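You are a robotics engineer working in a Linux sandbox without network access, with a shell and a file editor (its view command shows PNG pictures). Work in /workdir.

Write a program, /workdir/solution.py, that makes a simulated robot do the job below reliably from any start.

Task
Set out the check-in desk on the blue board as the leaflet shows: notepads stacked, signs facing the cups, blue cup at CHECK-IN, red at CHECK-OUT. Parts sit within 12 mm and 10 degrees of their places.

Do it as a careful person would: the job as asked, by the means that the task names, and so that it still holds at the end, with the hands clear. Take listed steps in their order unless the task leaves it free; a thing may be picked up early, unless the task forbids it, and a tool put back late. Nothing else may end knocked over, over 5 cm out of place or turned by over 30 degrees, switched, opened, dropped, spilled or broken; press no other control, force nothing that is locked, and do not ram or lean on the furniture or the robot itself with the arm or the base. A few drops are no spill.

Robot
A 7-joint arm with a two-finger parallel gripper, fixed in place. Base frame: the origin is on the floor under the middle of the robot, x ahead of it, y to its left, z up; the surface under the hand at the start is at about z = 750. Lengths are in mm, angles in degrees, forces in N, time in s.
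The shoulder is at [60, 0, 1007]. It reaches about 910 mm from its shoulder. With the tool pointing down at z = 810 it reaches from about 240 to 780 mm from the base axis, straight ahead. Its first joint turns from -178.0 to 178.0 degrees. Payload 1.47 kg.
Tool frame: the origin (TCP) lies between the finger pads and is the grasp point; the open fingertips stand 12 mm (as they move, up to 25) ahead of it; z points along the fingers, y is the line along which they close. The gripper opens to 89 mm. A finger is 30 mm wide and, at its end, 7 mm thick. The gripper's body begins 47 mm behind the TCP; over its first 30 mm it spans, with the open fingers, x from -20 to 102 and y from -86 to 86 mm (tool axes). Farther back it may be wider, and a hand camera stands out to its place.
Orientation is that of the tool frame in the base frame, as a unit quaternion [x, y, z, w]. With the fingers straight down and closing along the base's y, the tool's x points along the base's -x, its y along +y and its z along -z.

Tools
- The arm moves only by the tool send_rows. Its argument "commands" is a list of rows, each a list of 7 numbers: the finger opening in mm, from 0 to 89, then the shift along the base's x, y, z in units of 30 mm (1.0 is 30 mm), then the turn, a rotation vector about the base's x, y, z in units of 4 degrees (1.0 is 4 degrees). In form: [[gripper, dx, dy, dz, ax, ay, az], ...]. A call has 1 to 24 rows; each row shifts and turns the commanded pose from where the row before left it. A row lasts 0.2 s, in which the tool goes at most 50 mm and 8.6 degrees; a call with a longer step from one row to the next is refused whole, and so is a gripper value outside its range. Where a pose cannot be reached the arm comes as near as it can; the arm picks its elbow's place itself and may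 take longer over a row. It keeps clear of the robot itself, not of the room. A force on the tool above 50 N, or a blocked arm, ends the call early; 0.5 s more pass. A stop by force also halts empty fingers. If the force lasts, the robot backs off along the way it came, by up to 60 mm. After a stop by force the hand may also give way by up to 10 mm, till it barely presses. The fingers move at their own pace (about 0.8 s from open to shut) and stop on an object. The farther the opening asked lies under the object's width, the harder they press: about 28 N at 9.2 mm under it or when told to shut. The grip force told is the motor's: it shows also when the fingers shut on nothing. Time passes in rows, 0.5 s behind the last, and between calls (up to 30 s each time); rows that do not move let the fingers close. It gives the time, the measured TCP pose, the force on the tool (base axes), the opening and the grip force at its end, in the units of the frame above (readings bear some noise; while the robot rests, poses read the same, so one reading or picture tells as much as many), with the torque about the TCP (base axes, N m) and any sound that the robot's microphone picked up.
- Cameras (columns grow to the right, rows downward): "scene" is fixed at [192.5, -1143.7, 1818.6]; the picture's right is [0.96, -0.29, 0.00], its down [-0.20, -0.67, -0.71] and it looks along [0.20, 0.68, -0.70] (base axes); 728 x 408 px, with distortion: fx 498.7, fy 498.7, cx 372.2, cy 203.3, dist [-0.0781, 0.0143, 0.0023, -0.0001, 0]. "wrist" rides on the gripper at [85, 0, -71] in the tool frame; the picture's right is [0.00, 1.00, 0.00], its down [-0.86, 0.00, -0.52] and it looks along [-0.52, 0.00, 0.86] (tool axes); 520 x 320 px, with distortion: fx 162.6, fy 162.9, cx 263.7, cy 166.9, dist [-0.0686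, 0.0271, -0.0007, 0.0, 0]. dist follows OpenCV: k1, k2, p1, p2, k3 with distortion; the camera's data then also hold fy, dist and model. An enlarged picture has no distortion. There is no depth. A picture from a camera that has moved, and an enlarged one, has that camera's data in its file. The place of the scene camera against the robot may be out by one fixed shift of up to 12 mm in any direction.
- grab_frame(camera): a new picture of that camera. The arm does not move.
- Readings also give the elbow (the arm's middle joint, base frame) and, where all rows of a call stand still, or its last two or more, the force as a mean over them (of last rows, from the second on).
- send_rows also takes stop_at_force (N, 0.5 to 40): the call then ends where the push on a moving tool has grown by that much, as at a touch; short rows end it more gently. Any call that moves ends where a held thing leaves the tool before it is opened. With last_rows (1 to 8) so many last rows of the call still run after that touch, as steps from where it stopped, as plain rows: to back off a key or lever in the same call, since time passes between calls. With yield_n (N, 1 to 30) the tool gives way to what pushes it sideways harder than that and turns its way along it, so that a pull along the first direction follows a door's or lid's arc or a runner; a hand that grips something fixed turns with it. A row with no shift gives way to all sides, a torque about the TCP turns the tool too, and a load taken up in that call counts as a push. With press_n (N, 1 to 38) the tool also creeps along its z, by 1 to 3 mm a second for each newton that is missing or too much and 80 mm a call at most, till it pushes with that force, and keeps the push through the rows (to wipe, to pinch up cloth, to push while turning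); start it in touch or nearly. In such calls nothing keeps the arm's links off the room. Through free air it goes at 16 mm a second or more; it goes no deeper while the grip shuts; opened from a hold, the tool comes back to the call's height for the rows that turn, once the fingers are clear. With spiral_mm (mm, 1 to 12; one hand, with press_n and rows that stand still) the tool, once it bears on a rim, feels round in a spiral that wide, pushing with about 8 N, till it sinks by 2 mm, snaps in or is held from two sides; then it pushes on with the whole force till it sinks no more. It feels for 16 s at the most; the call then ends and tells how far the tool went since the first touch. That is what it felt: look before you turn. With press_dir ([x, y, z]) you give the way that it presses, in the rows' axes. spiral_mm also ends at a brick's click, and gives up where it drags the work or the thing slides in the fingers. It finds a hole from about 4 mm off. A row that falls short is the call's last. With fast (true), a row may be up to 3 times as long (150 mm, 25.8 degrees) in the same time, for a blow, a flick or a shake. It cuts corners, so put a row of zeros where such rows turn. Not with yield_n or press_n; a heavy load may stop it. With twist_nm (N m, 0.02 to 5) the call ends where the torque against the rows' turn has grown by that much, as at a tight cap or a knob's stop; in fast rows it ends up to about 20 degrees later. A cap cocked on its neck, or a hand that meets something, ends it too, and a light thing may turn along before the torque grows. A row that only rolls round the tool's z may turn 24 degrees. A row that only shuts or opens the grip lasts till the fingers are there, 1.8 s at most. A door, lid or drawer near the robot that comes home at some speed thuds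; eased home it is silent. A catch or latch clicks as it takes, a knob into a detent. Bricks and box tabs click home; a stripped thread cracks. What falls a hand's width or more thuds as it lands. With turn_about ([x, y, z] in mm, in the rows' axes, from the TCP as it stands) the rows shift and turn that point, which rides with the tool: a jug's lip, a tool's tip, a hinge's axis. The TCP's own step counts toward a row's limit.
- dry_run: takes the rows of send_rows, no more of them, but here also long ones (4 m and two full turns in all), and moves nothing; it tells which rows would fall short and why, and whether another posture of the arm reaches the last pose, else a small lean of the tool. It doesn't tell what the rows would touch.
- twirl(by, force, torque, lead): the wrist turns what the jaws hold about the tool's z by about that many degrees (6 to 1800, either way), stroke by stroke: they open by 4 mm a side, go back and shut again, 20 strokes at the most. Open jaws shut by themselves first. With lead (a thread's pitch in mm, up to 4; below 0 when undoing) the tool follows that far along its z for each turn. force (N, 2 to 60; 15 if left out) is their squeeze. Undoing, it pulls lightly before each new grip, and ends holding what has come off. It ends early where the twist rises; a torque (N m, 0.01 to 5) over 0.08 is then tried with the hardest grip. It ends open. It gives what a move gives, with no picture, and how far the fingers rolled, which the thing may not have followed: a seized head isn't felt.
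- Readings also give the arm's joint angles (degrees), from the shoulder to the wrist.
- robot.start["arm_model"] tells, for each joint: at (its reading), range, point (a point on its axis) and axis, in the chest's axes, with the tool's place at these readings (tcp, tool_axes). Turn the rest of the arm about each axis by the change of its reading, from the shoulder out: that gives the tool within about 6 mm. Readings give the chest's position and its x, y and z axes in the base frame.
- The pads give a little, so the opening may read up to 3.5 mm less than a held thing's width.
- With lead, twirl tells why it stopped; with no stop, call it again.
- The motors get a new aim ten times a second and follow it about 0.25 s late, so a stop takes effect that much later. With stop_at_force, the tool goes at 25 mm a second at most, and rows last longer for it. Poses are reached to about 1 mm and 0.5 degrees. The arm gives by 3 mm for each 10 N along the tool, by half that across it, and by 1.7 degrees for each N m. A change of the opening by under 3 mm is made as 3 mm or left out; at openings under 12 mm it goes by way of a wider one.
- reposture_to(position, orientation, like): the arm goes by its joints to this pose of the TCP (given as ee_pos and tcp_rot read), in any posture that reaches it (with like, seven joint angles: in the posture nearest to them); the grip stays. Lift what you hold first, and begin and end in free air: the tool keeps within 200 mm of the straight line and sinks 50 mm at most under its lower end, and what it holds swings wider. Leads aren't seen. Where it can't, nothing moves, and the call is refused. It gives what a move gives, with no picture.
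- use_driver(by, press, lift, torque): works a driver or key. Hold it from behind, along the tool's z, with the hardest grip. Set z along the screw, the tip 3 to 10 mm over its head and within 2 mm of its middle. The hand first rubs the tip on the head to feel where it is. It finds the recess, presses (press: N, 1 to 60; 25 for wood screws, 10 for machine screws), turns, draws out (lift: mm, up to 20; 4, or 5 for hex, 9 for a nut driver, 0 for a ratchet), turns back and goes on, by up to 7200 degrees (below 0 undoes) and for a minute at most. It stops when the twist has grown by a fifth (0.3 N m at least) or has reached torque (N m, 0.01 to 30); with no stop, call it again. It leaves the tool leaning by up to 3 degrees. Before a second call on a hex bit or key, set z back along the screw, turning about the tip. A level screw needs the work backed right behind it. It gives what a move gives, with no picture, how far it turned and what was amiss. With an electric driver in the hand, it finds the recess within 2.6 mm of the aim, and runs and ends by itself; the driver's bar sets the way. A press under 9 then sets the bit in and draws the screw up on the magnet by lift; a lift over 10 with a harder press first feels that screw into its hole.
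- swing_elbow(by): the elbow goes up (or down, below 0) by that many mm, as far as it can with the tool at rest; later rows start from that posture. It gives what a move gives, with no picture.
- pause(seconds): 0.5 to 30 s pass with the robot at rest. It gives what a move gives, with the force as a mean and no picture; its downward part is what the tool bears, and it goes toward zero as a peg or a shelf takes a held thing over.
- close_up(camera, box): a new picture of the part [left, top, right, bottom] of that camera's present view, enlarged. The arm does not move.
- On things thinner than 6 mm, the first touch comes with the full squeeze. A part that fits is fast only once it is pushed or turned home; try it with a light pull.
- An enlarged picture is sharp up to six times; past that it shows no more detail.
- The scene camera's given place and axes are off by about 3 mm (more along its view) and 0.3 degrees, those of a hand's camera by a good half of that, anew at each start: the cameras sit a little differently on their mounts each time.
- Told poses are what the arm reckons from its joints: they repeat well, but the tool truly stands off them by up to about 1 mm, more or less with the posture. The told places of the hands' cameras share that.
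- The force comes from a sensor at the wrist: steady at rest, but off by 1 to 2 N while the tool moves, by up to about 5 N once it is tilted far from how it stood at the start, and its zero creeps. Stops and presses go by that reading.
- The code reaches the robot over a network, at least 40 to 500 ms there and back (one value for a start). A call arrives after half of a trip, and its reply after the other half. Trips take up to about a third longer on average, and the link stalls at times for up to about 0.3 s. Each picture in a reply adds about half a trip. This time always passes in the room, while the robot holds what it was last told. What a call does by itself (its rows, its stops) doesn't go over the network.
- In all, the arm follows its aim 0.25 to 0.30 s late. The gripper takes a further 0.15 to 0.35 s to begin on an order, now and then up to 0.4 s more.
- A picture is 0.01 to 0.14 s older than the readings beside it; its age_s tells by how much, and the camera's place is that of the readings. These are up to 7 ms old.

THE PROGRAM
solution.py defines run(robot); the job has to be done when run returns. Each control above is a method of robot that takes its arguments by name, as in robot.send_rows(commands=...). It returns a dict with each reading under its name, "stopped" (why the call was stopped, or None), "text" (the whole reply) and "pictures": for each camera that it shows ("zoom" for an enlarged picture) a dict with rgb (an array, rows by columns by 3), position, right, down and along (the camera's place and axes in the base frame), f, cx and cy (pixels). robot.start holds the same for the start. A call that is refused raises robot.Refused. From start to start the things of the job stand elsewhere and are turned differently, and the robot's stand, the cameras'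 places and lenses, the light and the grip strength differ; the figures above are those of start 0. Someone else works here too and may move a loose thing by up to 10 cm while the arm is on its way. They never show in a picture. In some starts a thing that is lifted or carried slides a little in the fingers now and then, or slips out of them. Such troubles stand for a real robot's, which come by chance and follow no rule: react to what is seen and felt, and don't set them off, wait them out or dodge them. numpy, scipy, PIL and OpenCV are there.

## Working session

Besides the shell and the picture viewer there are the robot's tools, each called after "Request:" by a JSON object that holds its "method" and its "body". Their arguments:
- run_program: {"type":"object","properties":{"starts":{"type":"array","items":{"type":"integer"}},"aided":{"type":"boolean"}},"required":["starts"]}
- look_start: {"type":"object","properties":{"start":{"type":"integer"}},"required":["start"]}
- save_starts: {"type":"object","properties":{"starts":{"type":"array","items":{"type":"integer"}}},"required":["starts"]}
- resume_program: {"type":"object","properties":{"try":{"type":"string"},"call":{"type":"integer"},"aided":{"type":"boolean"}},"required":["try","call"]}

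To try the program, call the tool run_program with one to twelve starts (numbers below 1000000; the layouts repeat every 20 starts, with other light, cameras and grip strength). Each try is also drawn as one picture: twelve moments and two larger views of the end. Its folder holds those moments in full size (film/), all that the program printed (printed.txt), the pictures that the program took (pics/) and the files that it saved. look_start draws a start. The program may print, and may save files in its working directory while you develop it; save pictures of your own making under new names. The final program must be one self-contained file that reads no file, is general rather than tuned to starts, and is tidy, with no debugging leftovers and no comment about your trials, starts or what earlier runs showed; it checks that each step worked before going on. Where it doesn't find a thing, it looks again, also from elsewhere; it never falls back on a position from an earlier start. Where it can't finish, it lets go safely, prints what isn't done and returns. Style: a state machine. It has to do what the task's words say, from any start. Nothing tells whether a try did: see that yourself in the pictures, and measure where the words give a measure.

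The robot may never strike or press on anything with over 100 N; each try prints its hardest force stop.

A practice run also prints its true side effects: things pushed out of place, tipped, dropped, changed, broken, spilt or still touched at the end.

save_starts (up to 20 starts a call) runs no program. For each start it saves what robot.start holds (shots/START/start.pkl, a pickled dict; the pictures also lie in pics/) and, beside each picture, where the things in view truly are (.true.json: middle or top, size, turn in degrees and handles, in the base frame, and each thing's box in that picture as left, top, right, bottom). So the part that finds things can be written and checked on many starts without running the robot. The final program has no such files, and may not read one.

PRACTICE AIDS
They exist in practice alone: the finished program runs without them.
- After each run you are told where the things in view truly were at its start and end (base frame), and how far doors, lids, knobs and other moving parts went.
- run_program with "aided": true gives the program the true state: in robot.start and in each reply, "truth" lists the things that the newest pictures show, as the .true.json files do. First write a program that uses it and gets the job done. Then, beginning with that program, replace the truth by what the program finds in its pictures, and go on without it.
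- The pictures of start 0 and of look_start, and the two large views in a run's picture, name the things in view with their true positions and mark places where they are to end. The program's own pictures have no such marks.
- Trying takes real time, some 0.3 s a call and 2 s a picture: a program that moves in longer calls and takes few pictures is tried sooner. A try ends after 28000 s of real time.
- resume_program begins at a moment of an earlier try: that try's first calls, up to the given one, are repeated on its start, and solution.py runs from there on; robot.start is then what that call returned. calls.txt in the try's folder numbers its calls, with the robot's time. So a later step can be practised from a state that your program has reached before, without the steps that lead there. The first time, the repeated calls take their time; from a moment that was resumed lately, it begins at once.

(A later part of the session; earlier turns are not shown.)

```bash
cd /workdir && cat src/a_core.py
```

```text
"""Sets out the check-in desk on the blue board, in the order of the leaflet."""
import itertools
from dataclasses import dataclass, replace
from enum import Enum
from functools import cache, cached_property

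import cv2
import numpy as np
from scipy.spatial import ConvexHull
from scipy.spatial.transform import Rotation

# --------------------------------------------------------------------------
# Frames (4 x 4 matrices; mm and degrees)
# --------------------------------------------------------------------------


def shift(x=0.0, y=0.0, z=0.0):
    T = np.eye(4)
    T[:3, 3] = x, y, z
    return T


def turn(axis, angle):
    T = np.eye(4)
    T[:3, :3] = Rotation.from_euler(axis, angle, degrees=True).as_matrix()
    return T


def flat(x, y, z, yaw):
    return shift(x, y, z) @ turn("z", yaw)


def apply(T, points):
    return np.asarray(points, float) @ T[:3, :3].T + T[:3, 3]


def inverse(T):
    return np.linalg.inv(T)


def wrap(angle):
    return (angle + 180.0) % 360.0 - 180.0


def yaw_of(T):
    return np.degrees(np.arctan2(T[1, 0], T[0, 0]))


def tilt_of(T):
    return np.degrees(np.arccos(np.clip(T[2, 2], -1, 1)))


def difference(A, B):
    """The shift and the rotation vector that lead from frame A to frame B."""
    return B[:3, 3] - A[:3, 3], Rotation.from_matrix(B[:3, :3] @ A[:3, :3].T).as_rotvec(degrees=True)


def blend(A, B, t):
    move, spin = difference(A, B)
    T = shift(*(A[:3, 3] + t * move))
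    T[:3, :3] = Rotation.from_rotvec(t * spin, degrees=True).as_matrix() @ A[:3, :3]
    return T


def line(A, B, step=20.0, swing=5.0):
    """Frames from A (left out) to B, no farther apart than the given step and swing."""
    move, spin = difference(A, B)
    n = max(1, int(np.ceil(max(np.linalg.norm(move) / step, np.linalg.norm(spin) / swing))))
    return [blend(A, B, (i + 1) / n) for i in range(n)]


def leaning(heading, lean, roll=0.0):
    """The tool pointing down, its tip swung towards `heading` by `lean`, the camera on that side."""
    return turn("z", heading) @ turn("y", -lean) @ turn("x", 180) @ turn("z", roll)


# --------------------------------------------------------------------------
# Shapes of the parts, and their places as the leaflet shows them
# --------------------------------------------------------------------------

TABLE = 750.0
BOARD_THICKNESS = 6.0
RAIL_HEIGHT = 24.0
RACK_BACK = 185.5
PAD_DEPTH, PAD_WIDTH, PAD_THICKNESS = 177.0, 210.0, 5.6
PAD_REST, SIGN_REST = 40.0, 20.0
SIGN_DEPTH, SIGN_WIDTH, SIGN_FACE, SIGN_LEAN = 67.0, 206.0, 55.5, 34.0
HOLDER_FLOOR, NESTING = 4.0, 8.3


def box(x0, x1, y0, y1, z0, z1):
    return "box", np.array([x0 + x1, y0 + y1, z0 + z1]) / 2, np.array([x1 - x0, y1 - y0, z1 - z0]) / 2


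def drum(radius, z0, z1):
    return "drum", np.array([0, 0, z0 + z1]) / 2, np.array([radius, radius, (z1 - z0) / 2])


# A part's frame lies in the middle of its foot, with x pointing away from the robot once it is placed.
SOLIDS = {
    "pot": [drum(46, 0, 100)],
    "eraser": [box(-70, 70, -26, 26, 0, 38)],
    "notepad": [box(-89, 89, -105, 105, 0, 6)],
    "sign": [box(-34, 34, -103, 103, 0, 2), box(-34, -14, -103, 103, 0, 28), box(-18, 0, -103, 103, 0, 47)],
    "holder": [drum(30, 0, 31)],
    "cup": [drum(29, 0, 40), drum(34, 40, 80)],
    "gel": [drum(21, 0, 80), drum(13, 80, 104)],
    "notepad rest": [box(-60, 60, -68, 68, -PAD_REST, 0)],
    "sign rest": [box(-40, 40, -68, 68, -SIGN_REST, 0)],
    "rack": [box(24, RACK_BACK, 52, 68, 0, RAIL_HEIGHT), box(24, RACK_BACK, -68, -52, 0, RAIL_HEIGHT),
             box(RACK_BACK, RACK_BACK + 10, -105, 105, 0, 40)],
    "board": [box(-200, 200, -270, 270, -200, 0)],
    "table": [box(-2000, 2000, -2000, 2000, -500, 0)],
    "robot": [(shape, middle + offset, half) for offset, (shape, middle, half) in (
        ((60, 0, 0), drum(66, 700, 1067)), ((-105, 178, 0), drum(30, 700, 1600)),
        ((0, 0, 0), box(-140, 160, -125, 235, 600, 742)))],
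    "screen": [box(0, 200, -270, 270, -50, 300)],
}
MAST = np.array([(-105, 178, 740), (-105, 178, 1600)])
ROBOT = [("robot", np.eye(4))]
GROUND = ("table", "board")
ROUND = ("pot", "holder", "cup", "gel")
PAD_PLACE = RACK_BACK - PAD_DEPTH / 2
OVERHANG = {"lower notepad": 16, "upper notepad": 32}   # how far short of its place each is set down

# Name, kind and place in the board's frame, in the order of the leaflet's steps.
LEAFLET = [
    ("pen pot", "pot", (115, 200, 0)),
    ("eraser", "eraser", (115, -200, 0)),
    ("lower notepad", "notepad", (PAD_PLACE, 0, RAIL_HEIGHT)),
    ("upper notepad", "notepad", (PAD_PLACE, 0, RAIL_HEIGHT + PAD_THICKNESS)),
    ("CHECK-IN sign", "sign", (-50, 150, 0)),
    ("CHECK-OUT sign", "sign", (-50, -150, 0)),
    ("CHECK-IN holder", "holder", (-140, 150, 0)),
    ("CHECK-OUT holder", "holder", (-140, -150, 0)),
    ("blue cup", "cup", (-140, 150, HOLDER_FLOOR)),
    ("red cup", "cup", (-140, -150, HOLDER_FLOOR)),
    ("hand gel", "gel", (-140, 0, 0)),
]


def distance(obstacles, points):
    """Distance from each point to the nearest of the obstacles, given as (kind, frame)."""
    nearest = np.full(points.shape[:-1], np.inf)
    for kind, T in obstacles:
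        local = (points - T[:3, 3]) @ T[:3, :3]
        for shape, middle, half in SOLIDS[kind]:
            d = np.abs(local - middle)
            if shape == "drum":
                d = np.stack([np.hypot(d[..., 0], d[..., 1]), d[..., 2]], -1) - half[1:]
            else:
                d = d - half
            nearest = np.minimum(nearest, np.linalg.norm(np.maximum(d, 0), axis=-1) + np.minimum(d.max(-1), 0))
    return nearest


def hull_points(kind):
    """Points on the outside of a part, as rows of x, y, z and a radius of zero."""
    points = []
    for shape, middle, half in SOLIDS[kind]:
        if shape == "drum":
            angles = np.radians(np.arange(0, 360, 30))
            unit = [(np.cos(a), np.sin(a), z) for a in angles for z in (-1, 0, 1)] + [(0, 0, -1)]
        else:
            unit = list(itertools.product(*(np.linspace(-1, 1, 2 + int(h / 13)) for h in half)))
        points.append(middle + half * np.array(unit))
    return np.pad(np.vstack(points), ((0, 0), (0, 1)))


# --------------------------------------------------------------------------
# Model of the hand and the arm
# --------------------------------------------------------------------------

CAMERA_IN_TOOL = np.array([85.0, 0.0, -71.0])
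WRIST_IN_TOOL = np.array([0.0, 0.0, -247.0])
FINGER_WIDTH = 30.0


def fingertip(opening):
    """How far the fingertips stand ahead of the TCP."""
    return float(np.interp(opening, [0, 25, 50, 70, 89], [24, 24, 22, 18.5, 12]))


def hand_points(opening):
    """Spheres (x, y, z, radius in the tool frame) that outline the hand."""
    tip, half = fingertip(opening), opening / 2
    knuckle_y = np.interp(opening, [4, 25, 50, 89], [54, 63, 73, 86])
    knuckle_z = np.interp(opening, [4, 25, 50, 89], [-39, -42, -52, -70])
    side = [(x, half + y, tip - z, 0) for x in (-15, 0, 15) for y in (0, 7) for z in (0, 20, 40)]
    side += [(x, half + 14, tip - z, 0) for x in (-8, 8) for z in (9, 28)]
    side += [(0, half + 12, tip - 47, 10), (0, half + 26, tip - 60, 9),
             (0, knuckle_y - 5, knuckle_z - 5, 7), (0, knuckle_y - 9, knuckle_z - 18, 8)]
    side += [(x * hx, y, z, 8) for z, hx in ((-55, 16), (-80, 20), (-110, 25), (-145, 29))
             for x in (-1, 0, 1) for y in (15, 42)]
    side += [(-55, 17, z, 0) for z in (-82, -120)]
    side = np.array(side, float)
    rest = [(91, 0, -84, 23), (60, 0, -110, 10), (0, 0, -180, 48), (0, 0, -220, 46), (0, 0, -260, 50)]
    return np.vstack([side, side * [1, -1, 1, 1], rest])


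def clearance(obstacles, frames, spheres):
    """The least gap between the obstacles and the spheres, for each of the frames that carry them."""
    frames = np.reshape(frames, (-1, 4, 4))
    points = spheres[:, :3] @ frames[:, :3, :3].transpose(0, 2, 1) + frames[:, None, :3, 3]
    return (distance(obstacles, points) - spheres[:, 3]).min(1)


class Kinematics:
    """Forward and inverse kinematics for many postures at once."""

    def __init__(self, start):
        model = start["arm_model"]
        chest = shift(*start["chest position"])
        chest[:3, :3] = np.array(start["chest axes"], float).T
        self.zero = np.array(model["at"], float)
        self.low, self.high = np.array(model["range"], float).T
        self.points = apply(chest, model["point"])
        axes = np.array(model["axis"], float) @ chest[:3, :3].T
        self.axes = axes / np.linalg.norm(axes, axis=1, keepdims=True)
        self.tool = shift(*apply(chest, model["tcp"]))
        self.tool[:3, :3] = Rotation.from_matrix(chest[:3, :3] @ np.array(model["tool_axes"], float).T).as_matrix()
        self.shoulder = self.points[1]

    def forward(self, q):
        """Tool frames, and a point and the axis of each joint."""
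        R, t = np.tile(np.eye(3), (len(q), 1, 1)), np.zeros((len(q), 3))
        points, axes = [], []
        for i in range(7):
            points.append(R @ self.points[i] + t)
            axes.append(R @ self.axes[i])
            R = R @ Rotation.from_rotvec(np.outer(q[:, i] - self.zero[i], self.axes[i]), degrees=True).as_matrix()
            t = points[-1] - R @ self.points[i]
        T = np.tile(np.eye(4), (len(q), 1, 1))
        T[:, :3, :3], T[:, :3, 3] = R, t
        return T @ self.tool, np.stack(points, 1), np.stack(axes, 1)

    def solve(self, goal, q, rounds=40):
        """Postures near q that reach the goal, with the elbow kept up; and by how much they miss it."""
        q = np.array(q, float)
        for i in range(rounds + 1):
            T, points, axes = self.forward(q)
            spin = Rotation.from_matrix(goal[:3, :3] @ T[:, :3, :3].transpose(0, 2, 1)).as_rotvec()
            error = np.hstack([goal[:3, 3] - T[:, :3, 3], 200 * spin])
            if i == rounds:
                return q, np.linalg.norm(error, axis=1)
            J = np.concatenate([np.cross(axes, T[:, None, :3, 3] - points), 200 * axes], 2).transpose(0, 2, 1)
            J_inv = J.transpose(0, 2, 1) @ np.linalg.inv(J @ J.transpose(0, 2, 1) + 50 * np.eye(6))
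            wish = 0.3 * (np.clip(self.low + 20 - q, 0, None) - np.clip(q - self.high + 20, 0, None))
            wish[:, 2] -= 0.15 * q[:, 2]
            wish = wish[..., None] * (i < rounds - 2)
            step = (np.degrees(J_inv @ error[..., None]) + wish - J_inv @ J @ wish)[..., 0]
            step *= 20 / np.maximum(np.abs(step).max(1, keepdims=True), 20)
            q = np.clip(q + step, self.low + 2, self.high - 2)

    def bearing(self, point):
        return np.degrees(np.arctan2(point[1] - self.shoulder[1], point[0] - self.shoulder[0]))

    def postures(self, goal):
        """The distinct elbow-up postures that reach the goal."""
        heading = self.bearing(apply(goal, WRIST_IN_TOOL))
        seeds = [(heading, 10, 0, 110, q5, q6, q7)
                 for q5, q6 in ((0, 60), (0, -40), (90, 70), (-90, 70), (70, -60), (-70, -60)) for q7 in (-100, 0, 100)]
        q, miss = self.solve(goal, seeds)
        found = []
        for posture in q[(miss < 1) & (np.abs(q[:, 2]) < 60)]:
            if all(np.abs(posture - other).max() > 25 for other in found):
                found.append(posture)
        return np.reshape(found, (-1, 7))

    def follow(self, frames, q):
        """Postures along a path (step, posture, joint) from each first posture, and the strain of each."""
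        track, strain = [], np.zeros(len(q))
        for T in frames:
            reached, miss = self.solve(T, q, 5)
            margin = np.minimum(reached - self.low, self.high - reached)
            strain = np.maximum(strain, 10 * miss + np.clip(np.abs(reached - q).max(1) - 12, 0, None)
                                + np.clip([25, 20, 25, 8, 25, 15, 30] - margin, 0, None).sum(1)
                                + 0.5 * np.abs(reached[:, 3] - reached[:, 3].clip(45, 164)))
            q = reached
            track.append(q)
        return np.array(track), strain

    def forearm_clearance(self, obstacles, q):
        _, points, axes = self.forward(q)
        spheres = [points[:, 4] - axes[:, 4] * back for back in (0, 70, 140, 210)]
        return (distance(obstacles, np.stack(spheres, 1)) - [60, 48, 48, 52]).min(1)

    def elbow_clearance(self, q):
        return (distance(ROBOT, self.forward(q)[1][:, 2:4]) - [30, 58]).min(1)


# --------------------------------------------------------------------------
# Moving the arm
# --------------------------------------------------------------------------


class Trouble(Exception):
    """A step did not go as planned."""


class Arm:
    def __init__(self, robot):
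        self.robot = robot
        self.model = Kinematics(robot.start)
        self.reading = robot.start
        self.opening = float(robot.start["width"])

    @property
    def pose(self):
        T = shift(*self.reading["ee_pos"])
        T[:3, :3] = Rotation.from_quat(self.reading["tcp_rot"]).as_matrix()
        return T

    @property
    def joints(self):
        return np.array(self.reading["joint angles"], float)

    @property
    def width(self):
        return self.reading["width"]

    @property
    def force(self):
        return np.array(self.reading["contact_force"], float)

    def rows(self, frames):
        rows, last = [], self.pose
        for goal in frames:
            for T in line(last, goal, 45, 8):
                move, spin = difference(last, T)
                rows.append([self.opening, *(move / 30).tolist(), *(spin / 4).tolist()])
                last = T
        return rows

    def follow(self, frames, **guard):
        """Runs through the frames, one a row. Tells why it was stopped, or None."""
        rows = self.rows(frames) + [[self.opening] + [0.0] * 6]
        for i in range(0, len(rows), 24):
            self.reading = self.robot.send_rows(commands=rows[i:i + 24], **guard)
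            if self.reading["stopped"]:
                DBG("stopped:", self.reading["stopped"], self.reading["ee_pos"], self.force)
                return self.reading["stopped"]
        DBG("  at", np.round(frames[-1][:3, 3], 1), "err", *np.round(difference(frames[-1], self.pose), 1), "F", self.force, "w", self.width, "q", self.joints.round().astype(int))
        return None

    def move(self, goal, step=25.0, swing=5.0, **guard):
        return self.follow(line(self.pose, goal, step, swing), **guard)

    def misses(self, goal, by=4.0):
        move, spin = difference(self.pose, goal)
        return np.linalg.norm(move) > by or np.linalg.norm(spin) > by / 2

    def grip(self, opening):
        """Asks for an opening, and waits till the fingers stand still."""
        self.opening = float(opening)
        self.reading = self.robot.send_rows(commands=[[self.opening] + [0.0] * 6] * 3)
        for _ in range(4):
            before = self.width
            self.rest()
            if abs(self.width - before) < 2:
                break
        DBG("  grip", opening, "->", self.width, self.reading["gripper_force"], "F", self.force, self.reading["wrist_torque"], self.reading["ee_pos"])

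    def rest(self, seconds=0.5):
        self.reading = self.robot.pause(seconds=seconds)

    def reposture(self, goal, q):
        self.reading = self.robot.reposture_to(
            position=goal[:3, 3].tolist(), orientation=Rotation.from_matrix(goal[:3, :3]).as_quat().tolist(),
            like=np.round(q, 1).tolist())
        DBG("  repo", np.round(goal[:3, 3], 1), "err", *np.round(difference(goal, self.pose), 1), "want", np.round(q).astype(int), "q", self.joints.round().astype(int), self.reading["stopped"])
        return self.reading["stopped"]
```

```bash
cd /workdir && cat src/b_plan.py
```

```text
# --------------------------------------------------------------------------
# Grasps and paths
# --------------------------------------------------------------------------


EVERY_WAY = range(0, 360, 15)


@dataclass
class Grasp:
    """One way to take and set down a part. Frames are the tool's, relative to the part at rest."""
    way_in: list          # the hovering place, the place round the part, and any move before the jaws shut
    hold: np.ndarray      # relative to the part while it is carried
    landing: np.ndarray   # where the part touches down
    way_out: list         # after the jaws have opened
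    opening: float        # on the way in
    squeeze: float        # the opening asked while the part is held
    release: float        # on the way out
    width: tuple          # the range that the opening reads while the part is held
    cost: float = 0.0


def plain_grasp(hold, rise, opening, squeeze, width, cost):
    """The hand comes and goes straight over the part; a steep one comes along its fingers, as the part may be lying."""
    above = shift(0, 0, rise) @ hold
    hover = hold @ shift(0, 0, -rise) if hold[2, 2] > -0.75 else above
    return Grasp([hover, hold], hold, hold, [above], opening, squeeze, opening, width, cost)


def wall_grasps(leans, radius, height, depth, taper, opening, width):
    """Pinches of a round wall, one finger inside, the tips `depth` below the rim."""
    grasps = []
    for heading, side, (lean, roll) in itertools.product(EVERY_WAY, (1, -1), leans):
        hold = (turn("z", heading) @ shift(0, side * radius, height) @ turn("x", -side * taper)
                @ shift(0, 0, -depth / 2) @ leaning(0, lean, roll) @ shift(0, 0, depth / 2 - fingertip(0)))
        grasps.append(plain_grasp(hold, depth + 45, opening, 0, width, lean / 8))
    return grasps


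def outer_grasps(leans, height, bite, size, opening, squeeze, rise, headings=EVERY_WAY, along=(0,)):
    """Grips across a part that bear at `height`, with the tips `bite` beyond that."""
    return [plain_grasp(turn("z", heading) @ shift(x, 0, height) @ leaning(0, lean, roll) @ shift(0, 0, bite - fingertip(size)),
                        rise, opening, squeeze, (size - 9, size + 5), lean / 8 + abs(x) / 10)
            for heading, (lean, roll), x in itertools.product(headings, leans, along)]


def tipping_grasps():
    """Grips for an eraser on its side. It is set on an edge, tilted so far that it drops onto its felt."""
    grasps = []
    for side, heading, lean in itertools.product((1, -1), (0, 180), (0, 15, 30)):
        hold = shift(0, side * 19, 19) @ turn("x", -side * 90) @ leaning(heading, lean) @ shift(0, 0, 8 - fingertip(38))
        landing = shift(0, -side * 26) @ turn("x", side * 40) @ shift(0, side * 26) @ hold
        grasps.append(Grasp([hold @ shift(0, 0, -60), hold], hold, landing, [landing @ shift(0, 0, -50)],
                            58, 26, 48, (28, 43), 10 + lean / 8))
    return grasps


def sign_grasps():
    """Pinches of the sign's face; the card is never squeezed edge to edge.

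    Where the arm cannot reach along the face's slope, the closing jaws tip the sign onto its front edge."""
    grasps = []
    for tip, along, slant, side in itertools.product((0, 17, 34), range(-75, 76, 25), (0, 15, 30, 45, 55), (1, -1)):
        on_face = shift(0, along, SIGN_FACE - 12) @ leaning(90 * side, slant) @ shift(0, 0, 8 - fingertip(0))
        face, tipped = (shift(-SIGN_DEPTH / 2) @ turn("y", SIGN_LEAN - t) for t in (0, tip))
        hold, entry = face @ on_face, tipped @ on_face
        opening = 22 + 1.8 * SIGN_FACE * np.sin(np.radians(tip))
        grasps.append(Grasp([shift(*tipped[:3, 2] * 65) @ entry, entry], hold, hold, [shift(*face[:3, 2] * 65) @ hold],
                            opening, 0, 20, (0.25, 4), abs(along) / 20 + slant / 15 + tip / 6))
    return grasps


def notepad_grasps(overhang):
    """Pinches of the notepad's near edge, which is set down `overhang` short of its place.

    The hand is too deep to lie level over the desk. It comes in pitched down and lifts the edge on its
    lower finger till pad and jaws are parallel; it sets the far edge down first and rolls out the same way."""
    grasps = []
    for lift, pitch, skew, roll in itertools.product((12, 19), (12, 20), (0, -15, 15, -28, 28, -38, 38), (90, -90)):
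        def jaws(angle, under):
            """The tool, pitched by the angle, with the edge that far under its middle plane."""
            bite = 24 - 0.15 * abs(skew)
            return turn("y", angle) @ shift(0, 0, under) @ leaning(skew, 90, roll) @ shift(0, 0, bite - fingertip(0))

        def tilted(pivot, angle):
            return shift(pivot - PAD_DEPTH / 2) @ turn("y", angle) @ shift(-pivot)

        edge = shift(-PAD_DEPTH / 2)
        entry = edge @ jaws(25, 10)
        lifted = tilted(PAD_DEPTH / 2 + 60, lift) @ jaws(0, PAD_THICKNESS / 2)
        down = shift(-overhang, 0, -1) @ edge @ jaws(34, 13)
        grasps.append(Grasp([shift(-50, 0, 25) @ entry, entry, lifted], edge @ jaws(0, PAD_THICKNESS / 2),
                            shift(-overhang) @ tilted(PAD_DEPTH, pitch) @ jaws(0, PAD_THICKNESS / 2),
                            [down, shift(-38, 0, 12) @ down], 28, 0, 26, (1.5, 9),
                            (lift - 12) / 2 + (pitch - 12) / 6 + skew ** 2 / 200))
    return grasps


def grasps_for(name, kind, fallen):
    def leans(*angles):
        return list(itertools.product(angles, (0, 180) if fallen else (0,)))

    steep = leans(45, 60, 75, 90) if fallen else []
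    if kind == "pot":
        return wall_grasps(leans(0, 12, 24, 34), 44, 100, 30, 3.5, 26, (0.25, 10)) + wall_grasps(steep[:2], 44, 100, 22, 3.5, 22, (0.25, 12))
    if kind == "eraser":
        return outer_grasps(leans(0, 12, 24), 22, 10, 52, 72, 40, 70, (0, 180), (-10, 0, 10)) + tipping_grasps() * fallen
    if kind == "notepad":
        return notepad_grasps(OVERHANG[name])
    if kind == "sign":
        return sign_grasps()
    if kind == "holder":
        return outer_grasps(leans(0, 12, 24, 34) + steep, 22, 9, 60, 76, 50, 60)
    if kind == "gel":
        return outer_grasps(leans(0, 12, 24, 34), 62, 10, 42, 62, 30, 85) + outer_grasps(steep, 58, 6, 42, 62, 30, 70)
    if name == "red cup" and not fallen:
        return outer_grasps(leans(0), 78.5, 4.5, 68, 80, 62, 45)
    return outer_grasps(leans(0, 12, 24), 80, 16, 68, 84, 62, 65) + outer_grasps(steep, 58, 8, 63, 84, 56, 70)


def load_points(kind, grasp):
    """The hand with the part in it."""
    part = hull_points(kind)
    part[:, :3] = apply(inverse(grasp.hold), part[:, :3])
    return np.vstack([hand_points(grasp.width[1]), part])


def through(frames, step=20.0, swing=5.0):
    return frames[:1] + [T for A, B in zip(frames, frames[1:]) for T in line(A, B, step, swing)]


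@dataclass
class Plan:
    grasp: Grasp
    goal: np.ndarray      # the part's frame when it is set down; a round part may be turned as suits the arm
    posture: np.ndarray   # at the hovering place
    cost: float


class Planner:
    def __init__(self, model):
        self.model = model

    def arc(self, A, B, bulge):
        """The tool's level way from A to over B, with the wrist going round the robot's column."""
        wrists = [apply(T, WRIST_IN_TOOL)[:2] - self.model.shoulder[:2] for T in (A, B)]
        radius = [np.hypot(*wrist) for wrist in wrists]
        bearing = [np.arctan2(wrist[1], wrist[0]) for wrist in wrists]
        aside = (B - A)[1::-1, 3] * (1, -1) / (np.linalg.norm((B - A)[:2, 3]) + 50)
        span = max(np.linalg.norm((B - A)[:2, 3]), np.hypot((bearing[1] - bearing[0]) * max(radius), radius[1] - radius[0]))
        n = int(max(np.hypot(span, 2.5 * bulge) / 22, np.linalg.norm(difference(A, B)[1]) / 4, abs(bearing[1] - bearing[0]) * 15, 3))
        spin, frames = wrap(2 * np.degrees(np.arctan2(*Rotation.from_matrix(B[:3, :3] @ A[:3, :3].T).as_quat()[2:]))), []
        for t in np.linspace(0, 1, n + 1):
            t = 0.5 * t + 0.5 * t * t * (3 - 2 * t)
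            T = turn("z", t * spin) @ blend(A, turn("z", -spin) @ B, t)
            angle, r = np.interp(t, (0, 1), bearing), np.interp(t, (0, 1), radius)
            wrist = self.model.shoulder[:2] + r * np.array([np.cos(angle), np.sin(angle)]) + bulge * np.sin(np.pi * t) * aside
            T[:3, 3] = *(wrist - (T[:3, :3] @ WRIST_IN_TOOL)[:2]), min(A[2, 3], B[2, 3])
            frames.append(T)
        return np.array(frames)

    @staticmethod
    def rises(frames, spheres, obstacles, gap):
        """By how much each frame has to be raised for the spheres to clear the obstacles."""
        rises, raised = np.full(len(frames), 256.0), frames.copy()
        for step in (128, 64, 32, 16, 8, 4):
            raised[:, 2, 3] = frames[:, 2, 3] + rises - step
            rises -= step * (clearance(obstacles, raised, spheres) > gap)
        return rises

    def carry(self, A, B, spheres, obstacles, bulge=0, gap=22.0):
        """A way from A to over B that is no higher than the obstacles call for, or None."""
        frames = self.arc(A, B, bulge)
        rises = self.rises(frames, spheres, obstacles, gap)
        if rises.max() == 256:
            return None
        rises[[0, -1]] = np.maximum(rises[[0, -1]], [A[2, 3], B[2, 3]] - frames[0, 2, 3])
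        apart = np.abs(np.arange(len(frames))[:, None] - np.arange(len(frames)))
        frames[:, 2, 3] += (rises - 14 * np.clip(apart - 1, 0, None)).max(1)
        return line(A, frames[0], 15)[:-1] + list(frames)

    def lowest_carry(self, A, q, B, kind, grasp, obstacles):
        """Of the ways that the arm can follow from the posture q, the one that keeps the part lowest and nearest to the board."""
        spheres, board = load_points(kind, grasp), [o for o in obstacles if o[0] == "board"]
        ways = []
        for bulge in (0, -70, 70, -140, 140, -210, 210):
            way = self.carry(A, B, spheres, obstacles, bulge)
            if way is not None and (not bulge or clearance(ROBOT, way, spheres).min() > 25):
                part = (np.array(way) @ inverse(grasp.hold))[:, :3, 3]
                exposure = (part[:, 2] - TABLE + 0.5 * (distance(board, part * (1, 1, 0) + (0, 0, TABLE - 90)) + 60).clip(0)).mean()
                strain = self.strain(way + line(way[-1], B), np.array([q]), obstacles)[0]
                if strain < 100:
                    ways.append((exposure * (0.5 + len(way) / 50) + 2 * strain, way))
        return min(ways, key=lambda way: way[0])[1] if ways else None

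    def strain(self, frames, q, obstacles):
        """How hard it is for the arm to follow the frames, from each of the first postures."""
        track, strain = self.model.follow(frames, q)
        forearm, elbow = (gaps.reshape(track.shape[:2]).min(0) for gaps in (
            self.model.forearm_clearance(obstacles + ROBOT, track.reshape(-1, 7)), self.model.elbow_clearance(track.reshape(-1, 7))))
        return (strain + np.clip(25 - forearm, 0, None) + 100 * (forearm < 3) + np.clip(10 - elbow, 0, None) / 4
                + np.abs(track[..., [4, 6]]).max(0).sum(1) / 100)

    def best_posture(self, frames, obstacles):
        """The first posture from which the arm follows the frames most easily, and its strain."""
        q = self.model.postures(frames[0])
        if not len(q):
            return None, np.inf
        strain = self.strain(frames, q, obstacles)
        return q[strain.argmin()], strain.min()

    def end_cost(self, part, frames, openings, obstacles):
        """For each grasp, how cramped and how awkward the hand is in its frames at one end of the way."""
        tools = part @ np.array(frames)
        things = ROBOT + [o for o in obstacles if o[0] not in GROUND and np.linalg.norm((o[1] - part)[:2, 3]) < 500]
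        gap, height = np.zeros((2, len(tools)))
        for opening in set(openings):
            some = np.array(openings) == opening
            gap[some], height[some] = (clearance(these, tools[some], hand_points(opening)).reshape(-1, tools.shape[1]).min(1)
                                       for these in (things, [o for o in obstacles if o[0] in GROUND]))
        tools = tools[:, -1]
        wrists = tools[:, :3, 3] + tools[:, :3, :3] @ WRIST_IN_TOOL - self.model.shoulder
        reach = np.linalg.norm(wrists, axis=1)
        camera_side = (tools[:, :2, 0] * wrists[:, :2]).sum(1) / np.linalg.norm(wrists[:, :2], axis=1)
        return (np.clip(20 - gap, 0, None) ** 2 / 20 + np.clip(reach - 640, 0, None) / 10 + 1 - camera_side
                + 100 * ((gap < 1) | (height < 1) | (reach > 725)))

    def goals(self, part, target):
        """The frames in which the part may end at the target, each with a cost."""
        if part.kind not in ROUND:
            return [(target, 0)]
        if part.fallen:
            return [(target @ turn("z", spin), 0) for spin in range(0, 360, 30)]
        swung = self.model.bearing(target[:3, 3]) - self.model.bearing(part.frame[:3, 3]) + yaw_of(part.frame) - yaw_of(target)
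        return [(target @ turn("z", swung + extra), abs(extra) / 60) for extra in (0, -30, 30, -60, 60)]

    def plan(self, desk, part, targets):
        """The grasp and the posture that best suit both ends of the way to one of the targets, or None."""
        source, on_the_way = part.frame, desk.obstacles(desk.moving_with(part))
        grasps = grasps_for(part.name, part.kind, part.fallen)
        first = self.end_cost(source, [g.way_in[:2] for g in grasps], [g.opening for g in grasps], desk.around(part, source))
        first += [g.cost + sum(max(0, 8 - np.linalg.norm(difference(tool, source @ g.hold)[1]) / 5) for tool in part.failures())
                  for g in grasps]
        grasps, first = [g for g, cost in zip(grasps, first) if cost < 100], first[first < 100]
        options = []
        for target in targets if grasps else ():
            at_target = desk.around(part, target)
            for goal, extra in self.goals(part, target):
                last = self.end_cost(goal, [[g.way_out[0], g.landing] for g in grasps], [g.release for g in grasps], at_target)
                options += [(cost, g, goal) for cost, g in zip(first + last + extra, grasps) if cost < 100]
        best = None
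        for count, (cost, g, goal) in enumerate(sorted(options, key=lambda option: option[0])[:150]):
            if best and (cost + 3 > best.cost or count >= 40):
                break
            way = self.carry(source @ g.way_in[-1], goal @ g.landing, load_points(part.kind, g), on_the_way)
            if way is not None:
                frames = (through([source @ T for T in g.way_in]) + way[:-1]
                          + through([way[-1]] + [goal @ T for T in [g.landing] + g.way_out]))
                posture, strain = self.best_posture(frames, on_the_way)
                if strain < 100 and (best is None or cost + strain < best.cost):
                    best = Plan(g, goal, posture, cost + strain)
        DBG("  plan", len(grasps), len(options), best and (round(float(best.cost), 1), round(best.grasp.cost, 1), best.grasp.opening, np.round(best.grasp.hold[:3, 2], 2).tolist(), np.round(best.grasp.hold[:3, 3]).tolist(), best.posture.round().tolist(), best.goal[:3, 3].round().tolist()))
        return best

    def swing_is_free(self, q0, q1, spheres, obstacles):
        """Whether the arm stays clear when its joints go evenly from one posture to the other."""
        q = np.linspace(q0, q1, int(np.abs(q1 - q0).max() / 3) + 2)
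        tools, steps = self.model.forward(q)[0], np.arange(len(q))
        to_things, to_robot = (np.minimum(clearance(things, tools, spheres), self.model.forearm_clearance(things, q))
                               for things in (obstacles, ROBOT))
        for gaps, margin in ((to_things, 45), (to_robot, 15), (self.model.elbow_clearance(q), 8)):
            needed = np.minimum(margin, np.minimum(gaps[0] - 3 + 1.5 * steps, gaps[-1] - 3 + 1.5 * steps[::-1]))
            if (gaps < needed).any():
                return False
        return True

    def route(self, start, q0, goal, q1, spheres, obstacles):
        """How far to rise before and to sink after a swing, and the postures that the swing goes through."""
        rises = (0, 50, 100, 160, 220)
        ends = []
        for T, q in ((start, q0), (goal, q1)):
            raised = [(0, q)]
            for rise in rises[1:]:
                (q,), (miss,) = self.model.solve(shift(0, 0, rise) @ T, [q], 12)
                if miss > 2 or self.model.forearm_clearance(ROBOT, q[None])[0] < 5:
                    break
                raised.append((rise, q))
            ends.append(raised)
        pairs = sorted(itertools.product(*ends), key=lambda pair: pair[0][0] + pair[1][0])
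        for share in (None, 0.5, 0.0, 1.0):
            for (up, first), (down, last) in pairs:
                postures = [first, last]
                if share is not None:
                    between = first + share * (last - first)
                    bearing = np.clip(self.model.bearing(blend(start, goal, share)[:3, 3]), -70, 70)
                    postures.insert(1, np.array([bearing, -10, 0, 110, between[4] / 2, 60, between[6]]))
                if all(self.swing_is_free(a, b, spheres, obstacles) for a, b in zip(postures, postures[1:])):
                    return up, postures[1:], down
        return None
```

```bash
cd /workdir && cat src/g_job.py
```

```text
# --------------------------------------------------------------------------
# Taking pictures
# --------------------------------------------------------------------------

# Bearing and radius round the shoulder, height, lean and roll of the tool.
SURVEY = [(25, 290, 1010, 0, -135), (-40, 290, 1010, 0, 135), (-50, 400, 1060, 30, 0),
          (-8, 560, 1050, 15, 0), (-8, 400, 1070, 35, 0), (40, 400, 1060, 30, 0)]
SECOND_SURVEY = [(60, 380, 1100, 25, 0), (15, 490, 1080, 25, 0), (-30, 490, 1080, 25, 0),
                 (-70, 380, 1100, 25, 0), (-15, 270, 1060, 0, 135)]


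class Eyes:
    def __init__(self, robot, arm):
        self.robot, self.arm = robot, arm
        self.cameras = {name: Camera(np.eye(4), np.ones(3, np.float32)) for name in MOUNT_PLAY}
        self.whole = {name: View(robot.start["pictures"][name], camera, []) for name, camera in self.cameras.items()}
        self.mount = inverse(arm.pose) @ self.whole["wrist"].told

    def enlarged(self, name, low, high):
        picture = self.robot.close_up(camera=name, box=np.r_[low, high].tolist())["pictures"]["zoom"]
        bodies = [apply(self.arm.pose, body) for body in hand_bodies(self.arm.width)]
        if name == "scene":
            bodies += arm_bodies(self.arm.model, self.arm.joints)
        return View(picture, self.cameras[name], bodies)

    def view_of(self, name, points):
        """An enlarged picture that takes in the points."""
        whole = self.whole[name]
        frame = self.arm.pose @ self.mount if name == "wrist" else whole.told
        pixels = np.clip(whole.project(points, frame @ whole.camera.correction), 0, whole.size)
        low, high = pixels.min(0), pixels.max(0)
        half = np.clip(((high - low) / whole.size).max(), 1 / 6, 1) * whole.size / 2
        middle = np.clip((low + high) / 2, half, whole.size - half)
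        return self.enlarged(name, middle - half, middle + half)

    def view_round(self, name, points, margin):
        """An enlarged picture of the points and of the desk round them."""
        return self.view_of(name, np.vstack([points + offset for offset in ring(margin, 0)[:-1:9]]))

    def close_look(self, look, frame):
        return [self.view_round(name, apply(frame, np.vstack([piece.corners for piece in look])), 18) for name in self.cameras]

    def sweep(self):
        """What the hand's camera sees beyond the fingers, in three enlarged pictures."""
        size = self.whole["wrist"].size
        return [self.enlarged("wrist", size * (left, 0.08), size * (left + 0.54, 0.62)) for left in (0, 0.23, 0.46)]

    def overview(self):
        return self.view_of("scene", np.array(list(itertools.product((200, 820), (-680, 520), (TABLE, TABLE + 100)))))


# --------------------------------------------------------------------------
# The job
# --------------------------------------------------------------------------

MAX_TRIES, MAX_SEARCHES, MAX_TROUBLES = 7, 10, 30


class State(Enum):
    SURVEY, CHOOSE, SEARCH, APPROACH, TAKE, CARRY, SET_DOWN, PUSH, VERIFY, RECOVER, INSPECT, FINISH, END = range(13)


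class Job:
    """Each state is the method of its name, and returns the next state."""

    def __init__(self, robot):
        self.robot = robot
        self.arm = Arm(robot)
        self.eyes = Eyes(robot, self.arm)
        self.planner = Planner(self.arm.model)
        self.desk = self.part = self.plan = None
        self.holding = False
        self.inspected = False
        self.way_back = []     # frames that lead the empty hand out from among the parts
        self.troubles = 0

    def run(self):
        state = State.SURVEY
        while state is not State.END:
            DBG("STATE", state.name, self.part and self.part.name, self.arm.reading["time"])
            try:
                state = getattr(self, state.name.lower())()
            except (Trouble, self.robot.Refused) as trouble:
                print(f"{state.name.lower()}: {trouble}")
                self.troubles += 1
                state = State.RECOVER if self.troubles < MAX_TROUBLES else State.END if state is State.FINISH else State.FINISH
        self.report()

    # Moves

    def go(self, goal, step=25.0, swing=5.0, **guard):
        stopped = self.arm.move(goal, step, swing, **guard)
        if stopped or self.arm.misses(goal):
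            raise Trouble(stopped or "a pose is out of reach")

    def rise(self, height):
        """Goes straight up till the hand is over the height, or as far as the arm reaches."""
        lowest = apply(self.arm.pose, hand_points(self.arm.width)[:, :3])[:, 2].min()
        for rise in np.arange(height - lowest, 0, -20):
            goal = shift(0, 0, rise) @ self.arm.pose
            if self.arm.model.solve(goal, [self.arm.joints], 15)[1][0] < 2:
                return self.go(goal, 35)

    def travel(self, goal, posture):
        """Takes the empty hand to a frame in a given posture."""
        arm = self.arm
        obstacles = self.desk.obstacles() if self.desk else [("table", shift(0, 0, TABLE + 120))]
        route = self.planner.route(arm.pose, arm.joints, goal, posture, hand_points(arm.opening), obstacles)
        if route is None:
            raise Trouble("there is no free way")
        rise, postures, _ = route
        if rise:
            self.go(shift(0, 0, rise) @ arm.pose, 40)
        for last in postures:
            for q in np.linspace(arm.joints, last, int(np.abs(last - arm.joints).max() / 60) + 2)[1:]:
                frames = arm.model.forward(np.linspace(arm.joints, q, 16)[1:])[0]
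                try:
                    stopped = arm.reposture(frames[-1], q)
                except self.robot.Refused:
                    stopped = arm.follow(frames)
                if stopped:
                    raise Trouble(stopped)
        self.go(goal, 30)

    def reach(self, goal):
        posture, _ = self.planner.best_posture([goal], self.desk.obstacles() if self.desk else [])
        if posture is None:
            raise Trouble("a pose is out of reach")
        self.travel(goal, posture)

    # Looking

    def look_from(self, viewpoints):
        self.rise(TABLE + 150)
        views = []
        for bearing, radius, height, lean, roll in viewpoints:
            self.reach(flat(*self.arm.model.shoulder[:2], height, bearing) @ shift(radius) @ leaning(0, lean, roll))
            views += self.eyes.sweep()
        return views + [self.eyes.overview()]

    def look_round(self, point):
        """Views of a spot from above and from three sides, as far as the arm gets there."""
        self.rise(TABLE + 150)
        point, views = np.r_[point[:2], TABLE + 30], []
        for side, leans in ((-70, (35, 20)), (0, (40, 25)), (70, (35, 20)), (0, (0, 12))):
            goals = [shift(*point) @ leaning(self.arm.model.bearing(point) + side / share, lean) @ shift(-35, 0, -240)
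                     for share in (1, 2) for lean in leans]
            for goal in goals:
                posture, strain = self.planner.best_posture([goal], self.desk.obstacles())
                if strain < 30 and clearance(self.desk.obstacles() + ROBOT, goal, hand_points(self.arm.opening))[0] > 30:
                    self.travel(goal, posture)
                    views.append(self.eyes.view_round("wrist", point, 210))
                    break
        return views + [self.eyes.view_round("scene", point, 250)]

    def confirm(self, part, within=15.0):
        """Looks at the part from where the hand is, and tells whether it is about where it should be.

        Less will do where an earlier doubt about this very spot has proved groundless."""
        sighting = self.desk.sight(part, self.eyes.close_look(self.desk.look(part), part.frame), part.frame, 10)
        DBG("  confirm", part.name, sighting.frame, round(sighting.edges, 2), round(sighting.colours, 2), round(sighting.coverage, 2), np.round(part.offset(sighting.frame), 1))
        if sighting.score < CONVINCING / np.sqrt(1 + len(part.failures())) or part.offset(sighting.frame)[0] > within:
            return False
        self.desk.note(part, sighting.frame)
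        return True

    def grips(self):
        """Whether the readings tell of the planned part between the fingers."""
        low, high = self.plan.grasp.width
        return low < self.arm.width < high and self.arm.reading["gripper_force"] > 0.4

    # States

    def survey(self):
        views = []
        for viewpoints in (SURVEY, SECOND_SURVEY):
            views += self.look_from(viewpoints)
            board = find_board(views, self.eyes.cameras)
            if board is not None:
                self.desk = Desk(board)
                self.desk.find(views)
                return State.CHOOSE
        return State.FINISH

    def choose(self):
        desk = self.desk
        if any(not part.located and part.searches < MAX_SEARCHES for part in desk.parts):
            return State.SEARCH
        for part in desk.parts:
            base = desk.part(GOES_ON.get(part.name))
            if part.located and part.tries < MAX_TRIES and not desk.is_placed(part) and (base is None or desk.is_placed(base, 10, 8)):
                self.part, self.inspected = part, False
                part.tries += 1
                return State.APPROACH
        return State.FINISH if self.inspected else State.INSPECT

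    def search(self):
        """Looks round the spot where a part went missing, and at its neighbours; then over the whole desk."""
        desk, views = self.desk, []
        missing = [part for part in desk.parts if not part.located and part.searches < MAX_SEARCHES]
        for part in missing:
            part.searches += 1
        lost = self.part if self.part in missing else missing[0]
        if lost.frame is not None:
            views += self.look_round(lost.frame[:3, 3])
            neighbours = [part for part in desk.parts if part.located and not desk.is_covered(part)
                          and np.linalg.norm((part.frame - lost.frame)[:2, 3]) < 170]
            for part in neighbours:
                part.located = False
            missing += neighbours
            desk.find(views)
        for viewpoints in (SURVEY, SECOND_SURVEY):
            if not all(part.located for part in missing):
                views += self.look_from(viewpoints)
                desk.find(views)
        for part in missing:
            part.searches += 0 if part.located else MAX_SEARCHES // 2
        return State.CHOOSE

    def approach(self):
        desk, part = self.desk, self.part
        self.plan = self.planner.plan(desk, part, [desk.target(part)])
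        if self.plan is None and part.fallen:
            self.plan = self.planner.plan(desk, part, desk.spare_spots(part))
        if self.plan is None:
            part.tries += MAX_TRIES // 3
            raise Trouble(f"there is no way to take the {part.name}")
        self.arm.grip(self.plan.grasp.opening)
        self.travel(part.frame @ self.plan.grasp.way_in[0], self.plan.posture)
        if not self.confirm(part):
            raise Trouble(f"the {part.name} has moved")
        return State.TAKE

    def take(self):
        part, grasp = self.part, self.plan.grasp
        self.way_back = [part.frame @ grasp.way_in[0]]
        self.go(self.way_back[0])
        self.go(part.frame @ grasp.way_in[1], 10, stop_at_force=6)
        if not self.confirm(part, 5):
            raise Trouble(f"the {part.name} has moved")
        for T in grasp.way_in[1:]:
            self.way_back.insert(0, self.arm.pose)
            self.go(part.frame @ T, 4, 2)
        self.arm.grip(grasp.squeeze)
        if not self.grips():
            raise Trouble(f"the fingers did not get the {part.name}")
        self.holding = True
        self.desk.nested &= part is not self.desk.red
        return State.CARRY

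    def carry(self):
        desk, part, grasp = self.desk, self.part, self.plan.grasp
        self.way_back = []
        self.go(shift(0, 0, 15) @ self.arm.pose, 5)
        way = self.planner.lowest_carry(self.arm.pose, self.arm.joints, self.plan.goal @ grasp.landing, part.kind, grasp,
                                        desk.obstacles(desk.moving_with(part)))
        if way is None:
            raise Trouble("there is no free way")
        stopped = self.arm.follow(way)
        self.arm.rest()
        if not self.grips() or self.arm.misses(way[-1], 30):
            raise Trouble(stopped or f"the {part.name} did not come along")
        return State.SET_DOWN

    def set_down(self):
        desk, part, grasp = self.desk, self.part, self.plan.grasp
        goal = self.plan.goal
        landing = goal @ grasp.landing
        if self.arm.pose[2, 3] > landing[2, 3] + 35:
            self.arm.move(shift(0, 0, 35) @ landing, 15)
        self.arm.rest()
        if not self.grips():
            raise Trouble(f"the {part.name} has slipped out")
        self.arm.move(shift(0, 0, -1) @ landing, 5, stop_at_force=3)
        if self.arm.misses(landing, 15 if part.kind == "cup" else 30):
            raise Trouble(f"the {part.name} touched down too early")
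        self.arm.grip(grasp.release)
        self.holding = False
        desk.note(part, goal)
        self.way_back = [goal @ T for T in grasp.way_out]
        self.back_out(5 if part.kind == "notepad" else 15)
        return State.PUSH if part.kind == "notepad" else State.VERIFY

    def back_out(self, step):
        while self.way_back:
            self.go(self.way_back.pop(0), step, 2.5)

    def push(self):
        """Slides a notepad home against the rack's back with both fingertips, which also squares it."""
        part, opening = self.part, 70
        home = part.place @ shift(-PAD_DEPTH / 2 - FINGER_WIDTH / 2, 0, fingertip(opening) - 3) @ leaning(0, 0)
        start = part.place @ shift(-OVERHANG[part.name] - 12) @ inverse(part.place) @ home
        self.reach(shift(0, 0, 100) @ start)
        self.arm.grip(opening)
        self.way_back = [shift(0, 0, 100) @ start]
        self.go(shift(0, 0, 25) @ start)
        self.go(start, 10, stop_at_force=5)
        self.arm.move(blend(start, home, 1.1), 4, stop_at_force=4)
        self.way_back = [blend(self.arm.pose, start, 0.3), shift(0, 0, 100) @ blend(self.arm.pose, start, 0.3)]
        self.back_out(20)
        return State.VERIFY

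    def verify(self):
        self.plan = None
        if not self.confirm(self.part):
            self.desk.doubt(self.part)
        return State.CHOOSE

    def recover(self):
        if self.desk is None:
            return State.SURVEY
        if self.plan:
            self.part.failed += ((self.part.frame, self.part.frame @ self.plan.grasp.hold),)
        if self.holding:
            self.let_go()
        elif self.way_back and self.plan:
            self.arm.grip(self.plan.grasp.opening)
        self.plan = None
        if self.part:
            self.desk.doubt(self.part)
        self.back_out(10)
        return State.CHOOSE

    def let_go(self):
        """Ends a carry that has failed: notes where the part fell, or puts it back."""
        part, grasp = self.part, self.plan.grasp
        self.holding = False
        self.arm.rest()
        if self.grips():
            origin = part.frame @ grasp.way_in[-1]
            self.arm.move(shift(0, 0, 25) @ self.arm.pose, 10)
            way = self.planner.carry(self.arm.pose, origin, load_points(part.kind, grasp), self.desk.obstacles(self.desk.moving_with(part)))
            if way is not None and not self.arm.follow(way):
                self.arm.move(shift(0, 0, -1) @ origin, 5, stop_at_force=3)
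                self.way_back = [part.frame @ T for T in grasp.way_in[-2::-1]]
            else:
                self.arm.move(shift(0, 0, TABLE - self.arm.pose[2, 3]) @ self.arm.pose, 5, stop_at_force=3)
        if not self.way_back:
            fallen = self.arm.pose @ inverse(grasp.hold)
            self.desk.note(part, flat(*fallen[:2, 3], self.desk.levels(part.kind, fallen[:3, 3]).min(), yaw_of(fallen)))
        self.arm.grip(grasp.opening)

    def inspect(self):
        self.part = None
        views = self.look_from(SURVEY[::-1])
        for part in [part for part in self.desk.parts if not self.desk.is_covered(part)]:
            part.located = False
        self.desk.find(views)
        self.inspected = True
        return State.CHOOSE

    def finish(self):
        if self.holding:
            self.let_go()
        self.back_out(10)
        self.rise(TABLE + 200)
        return State.END

    def report(self):
        if self.desk is None:
            print("Nothing is done: the board was not found.")
            return
        undone = [part.name for part in self.desk.parts if not self.desk.is_placed(part, 12, 10)]
        print("Not in place: " + ", ".join(undone) + "." if undone else "The desk is set out.")


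def run(robot):
    Job(robot).run()
```

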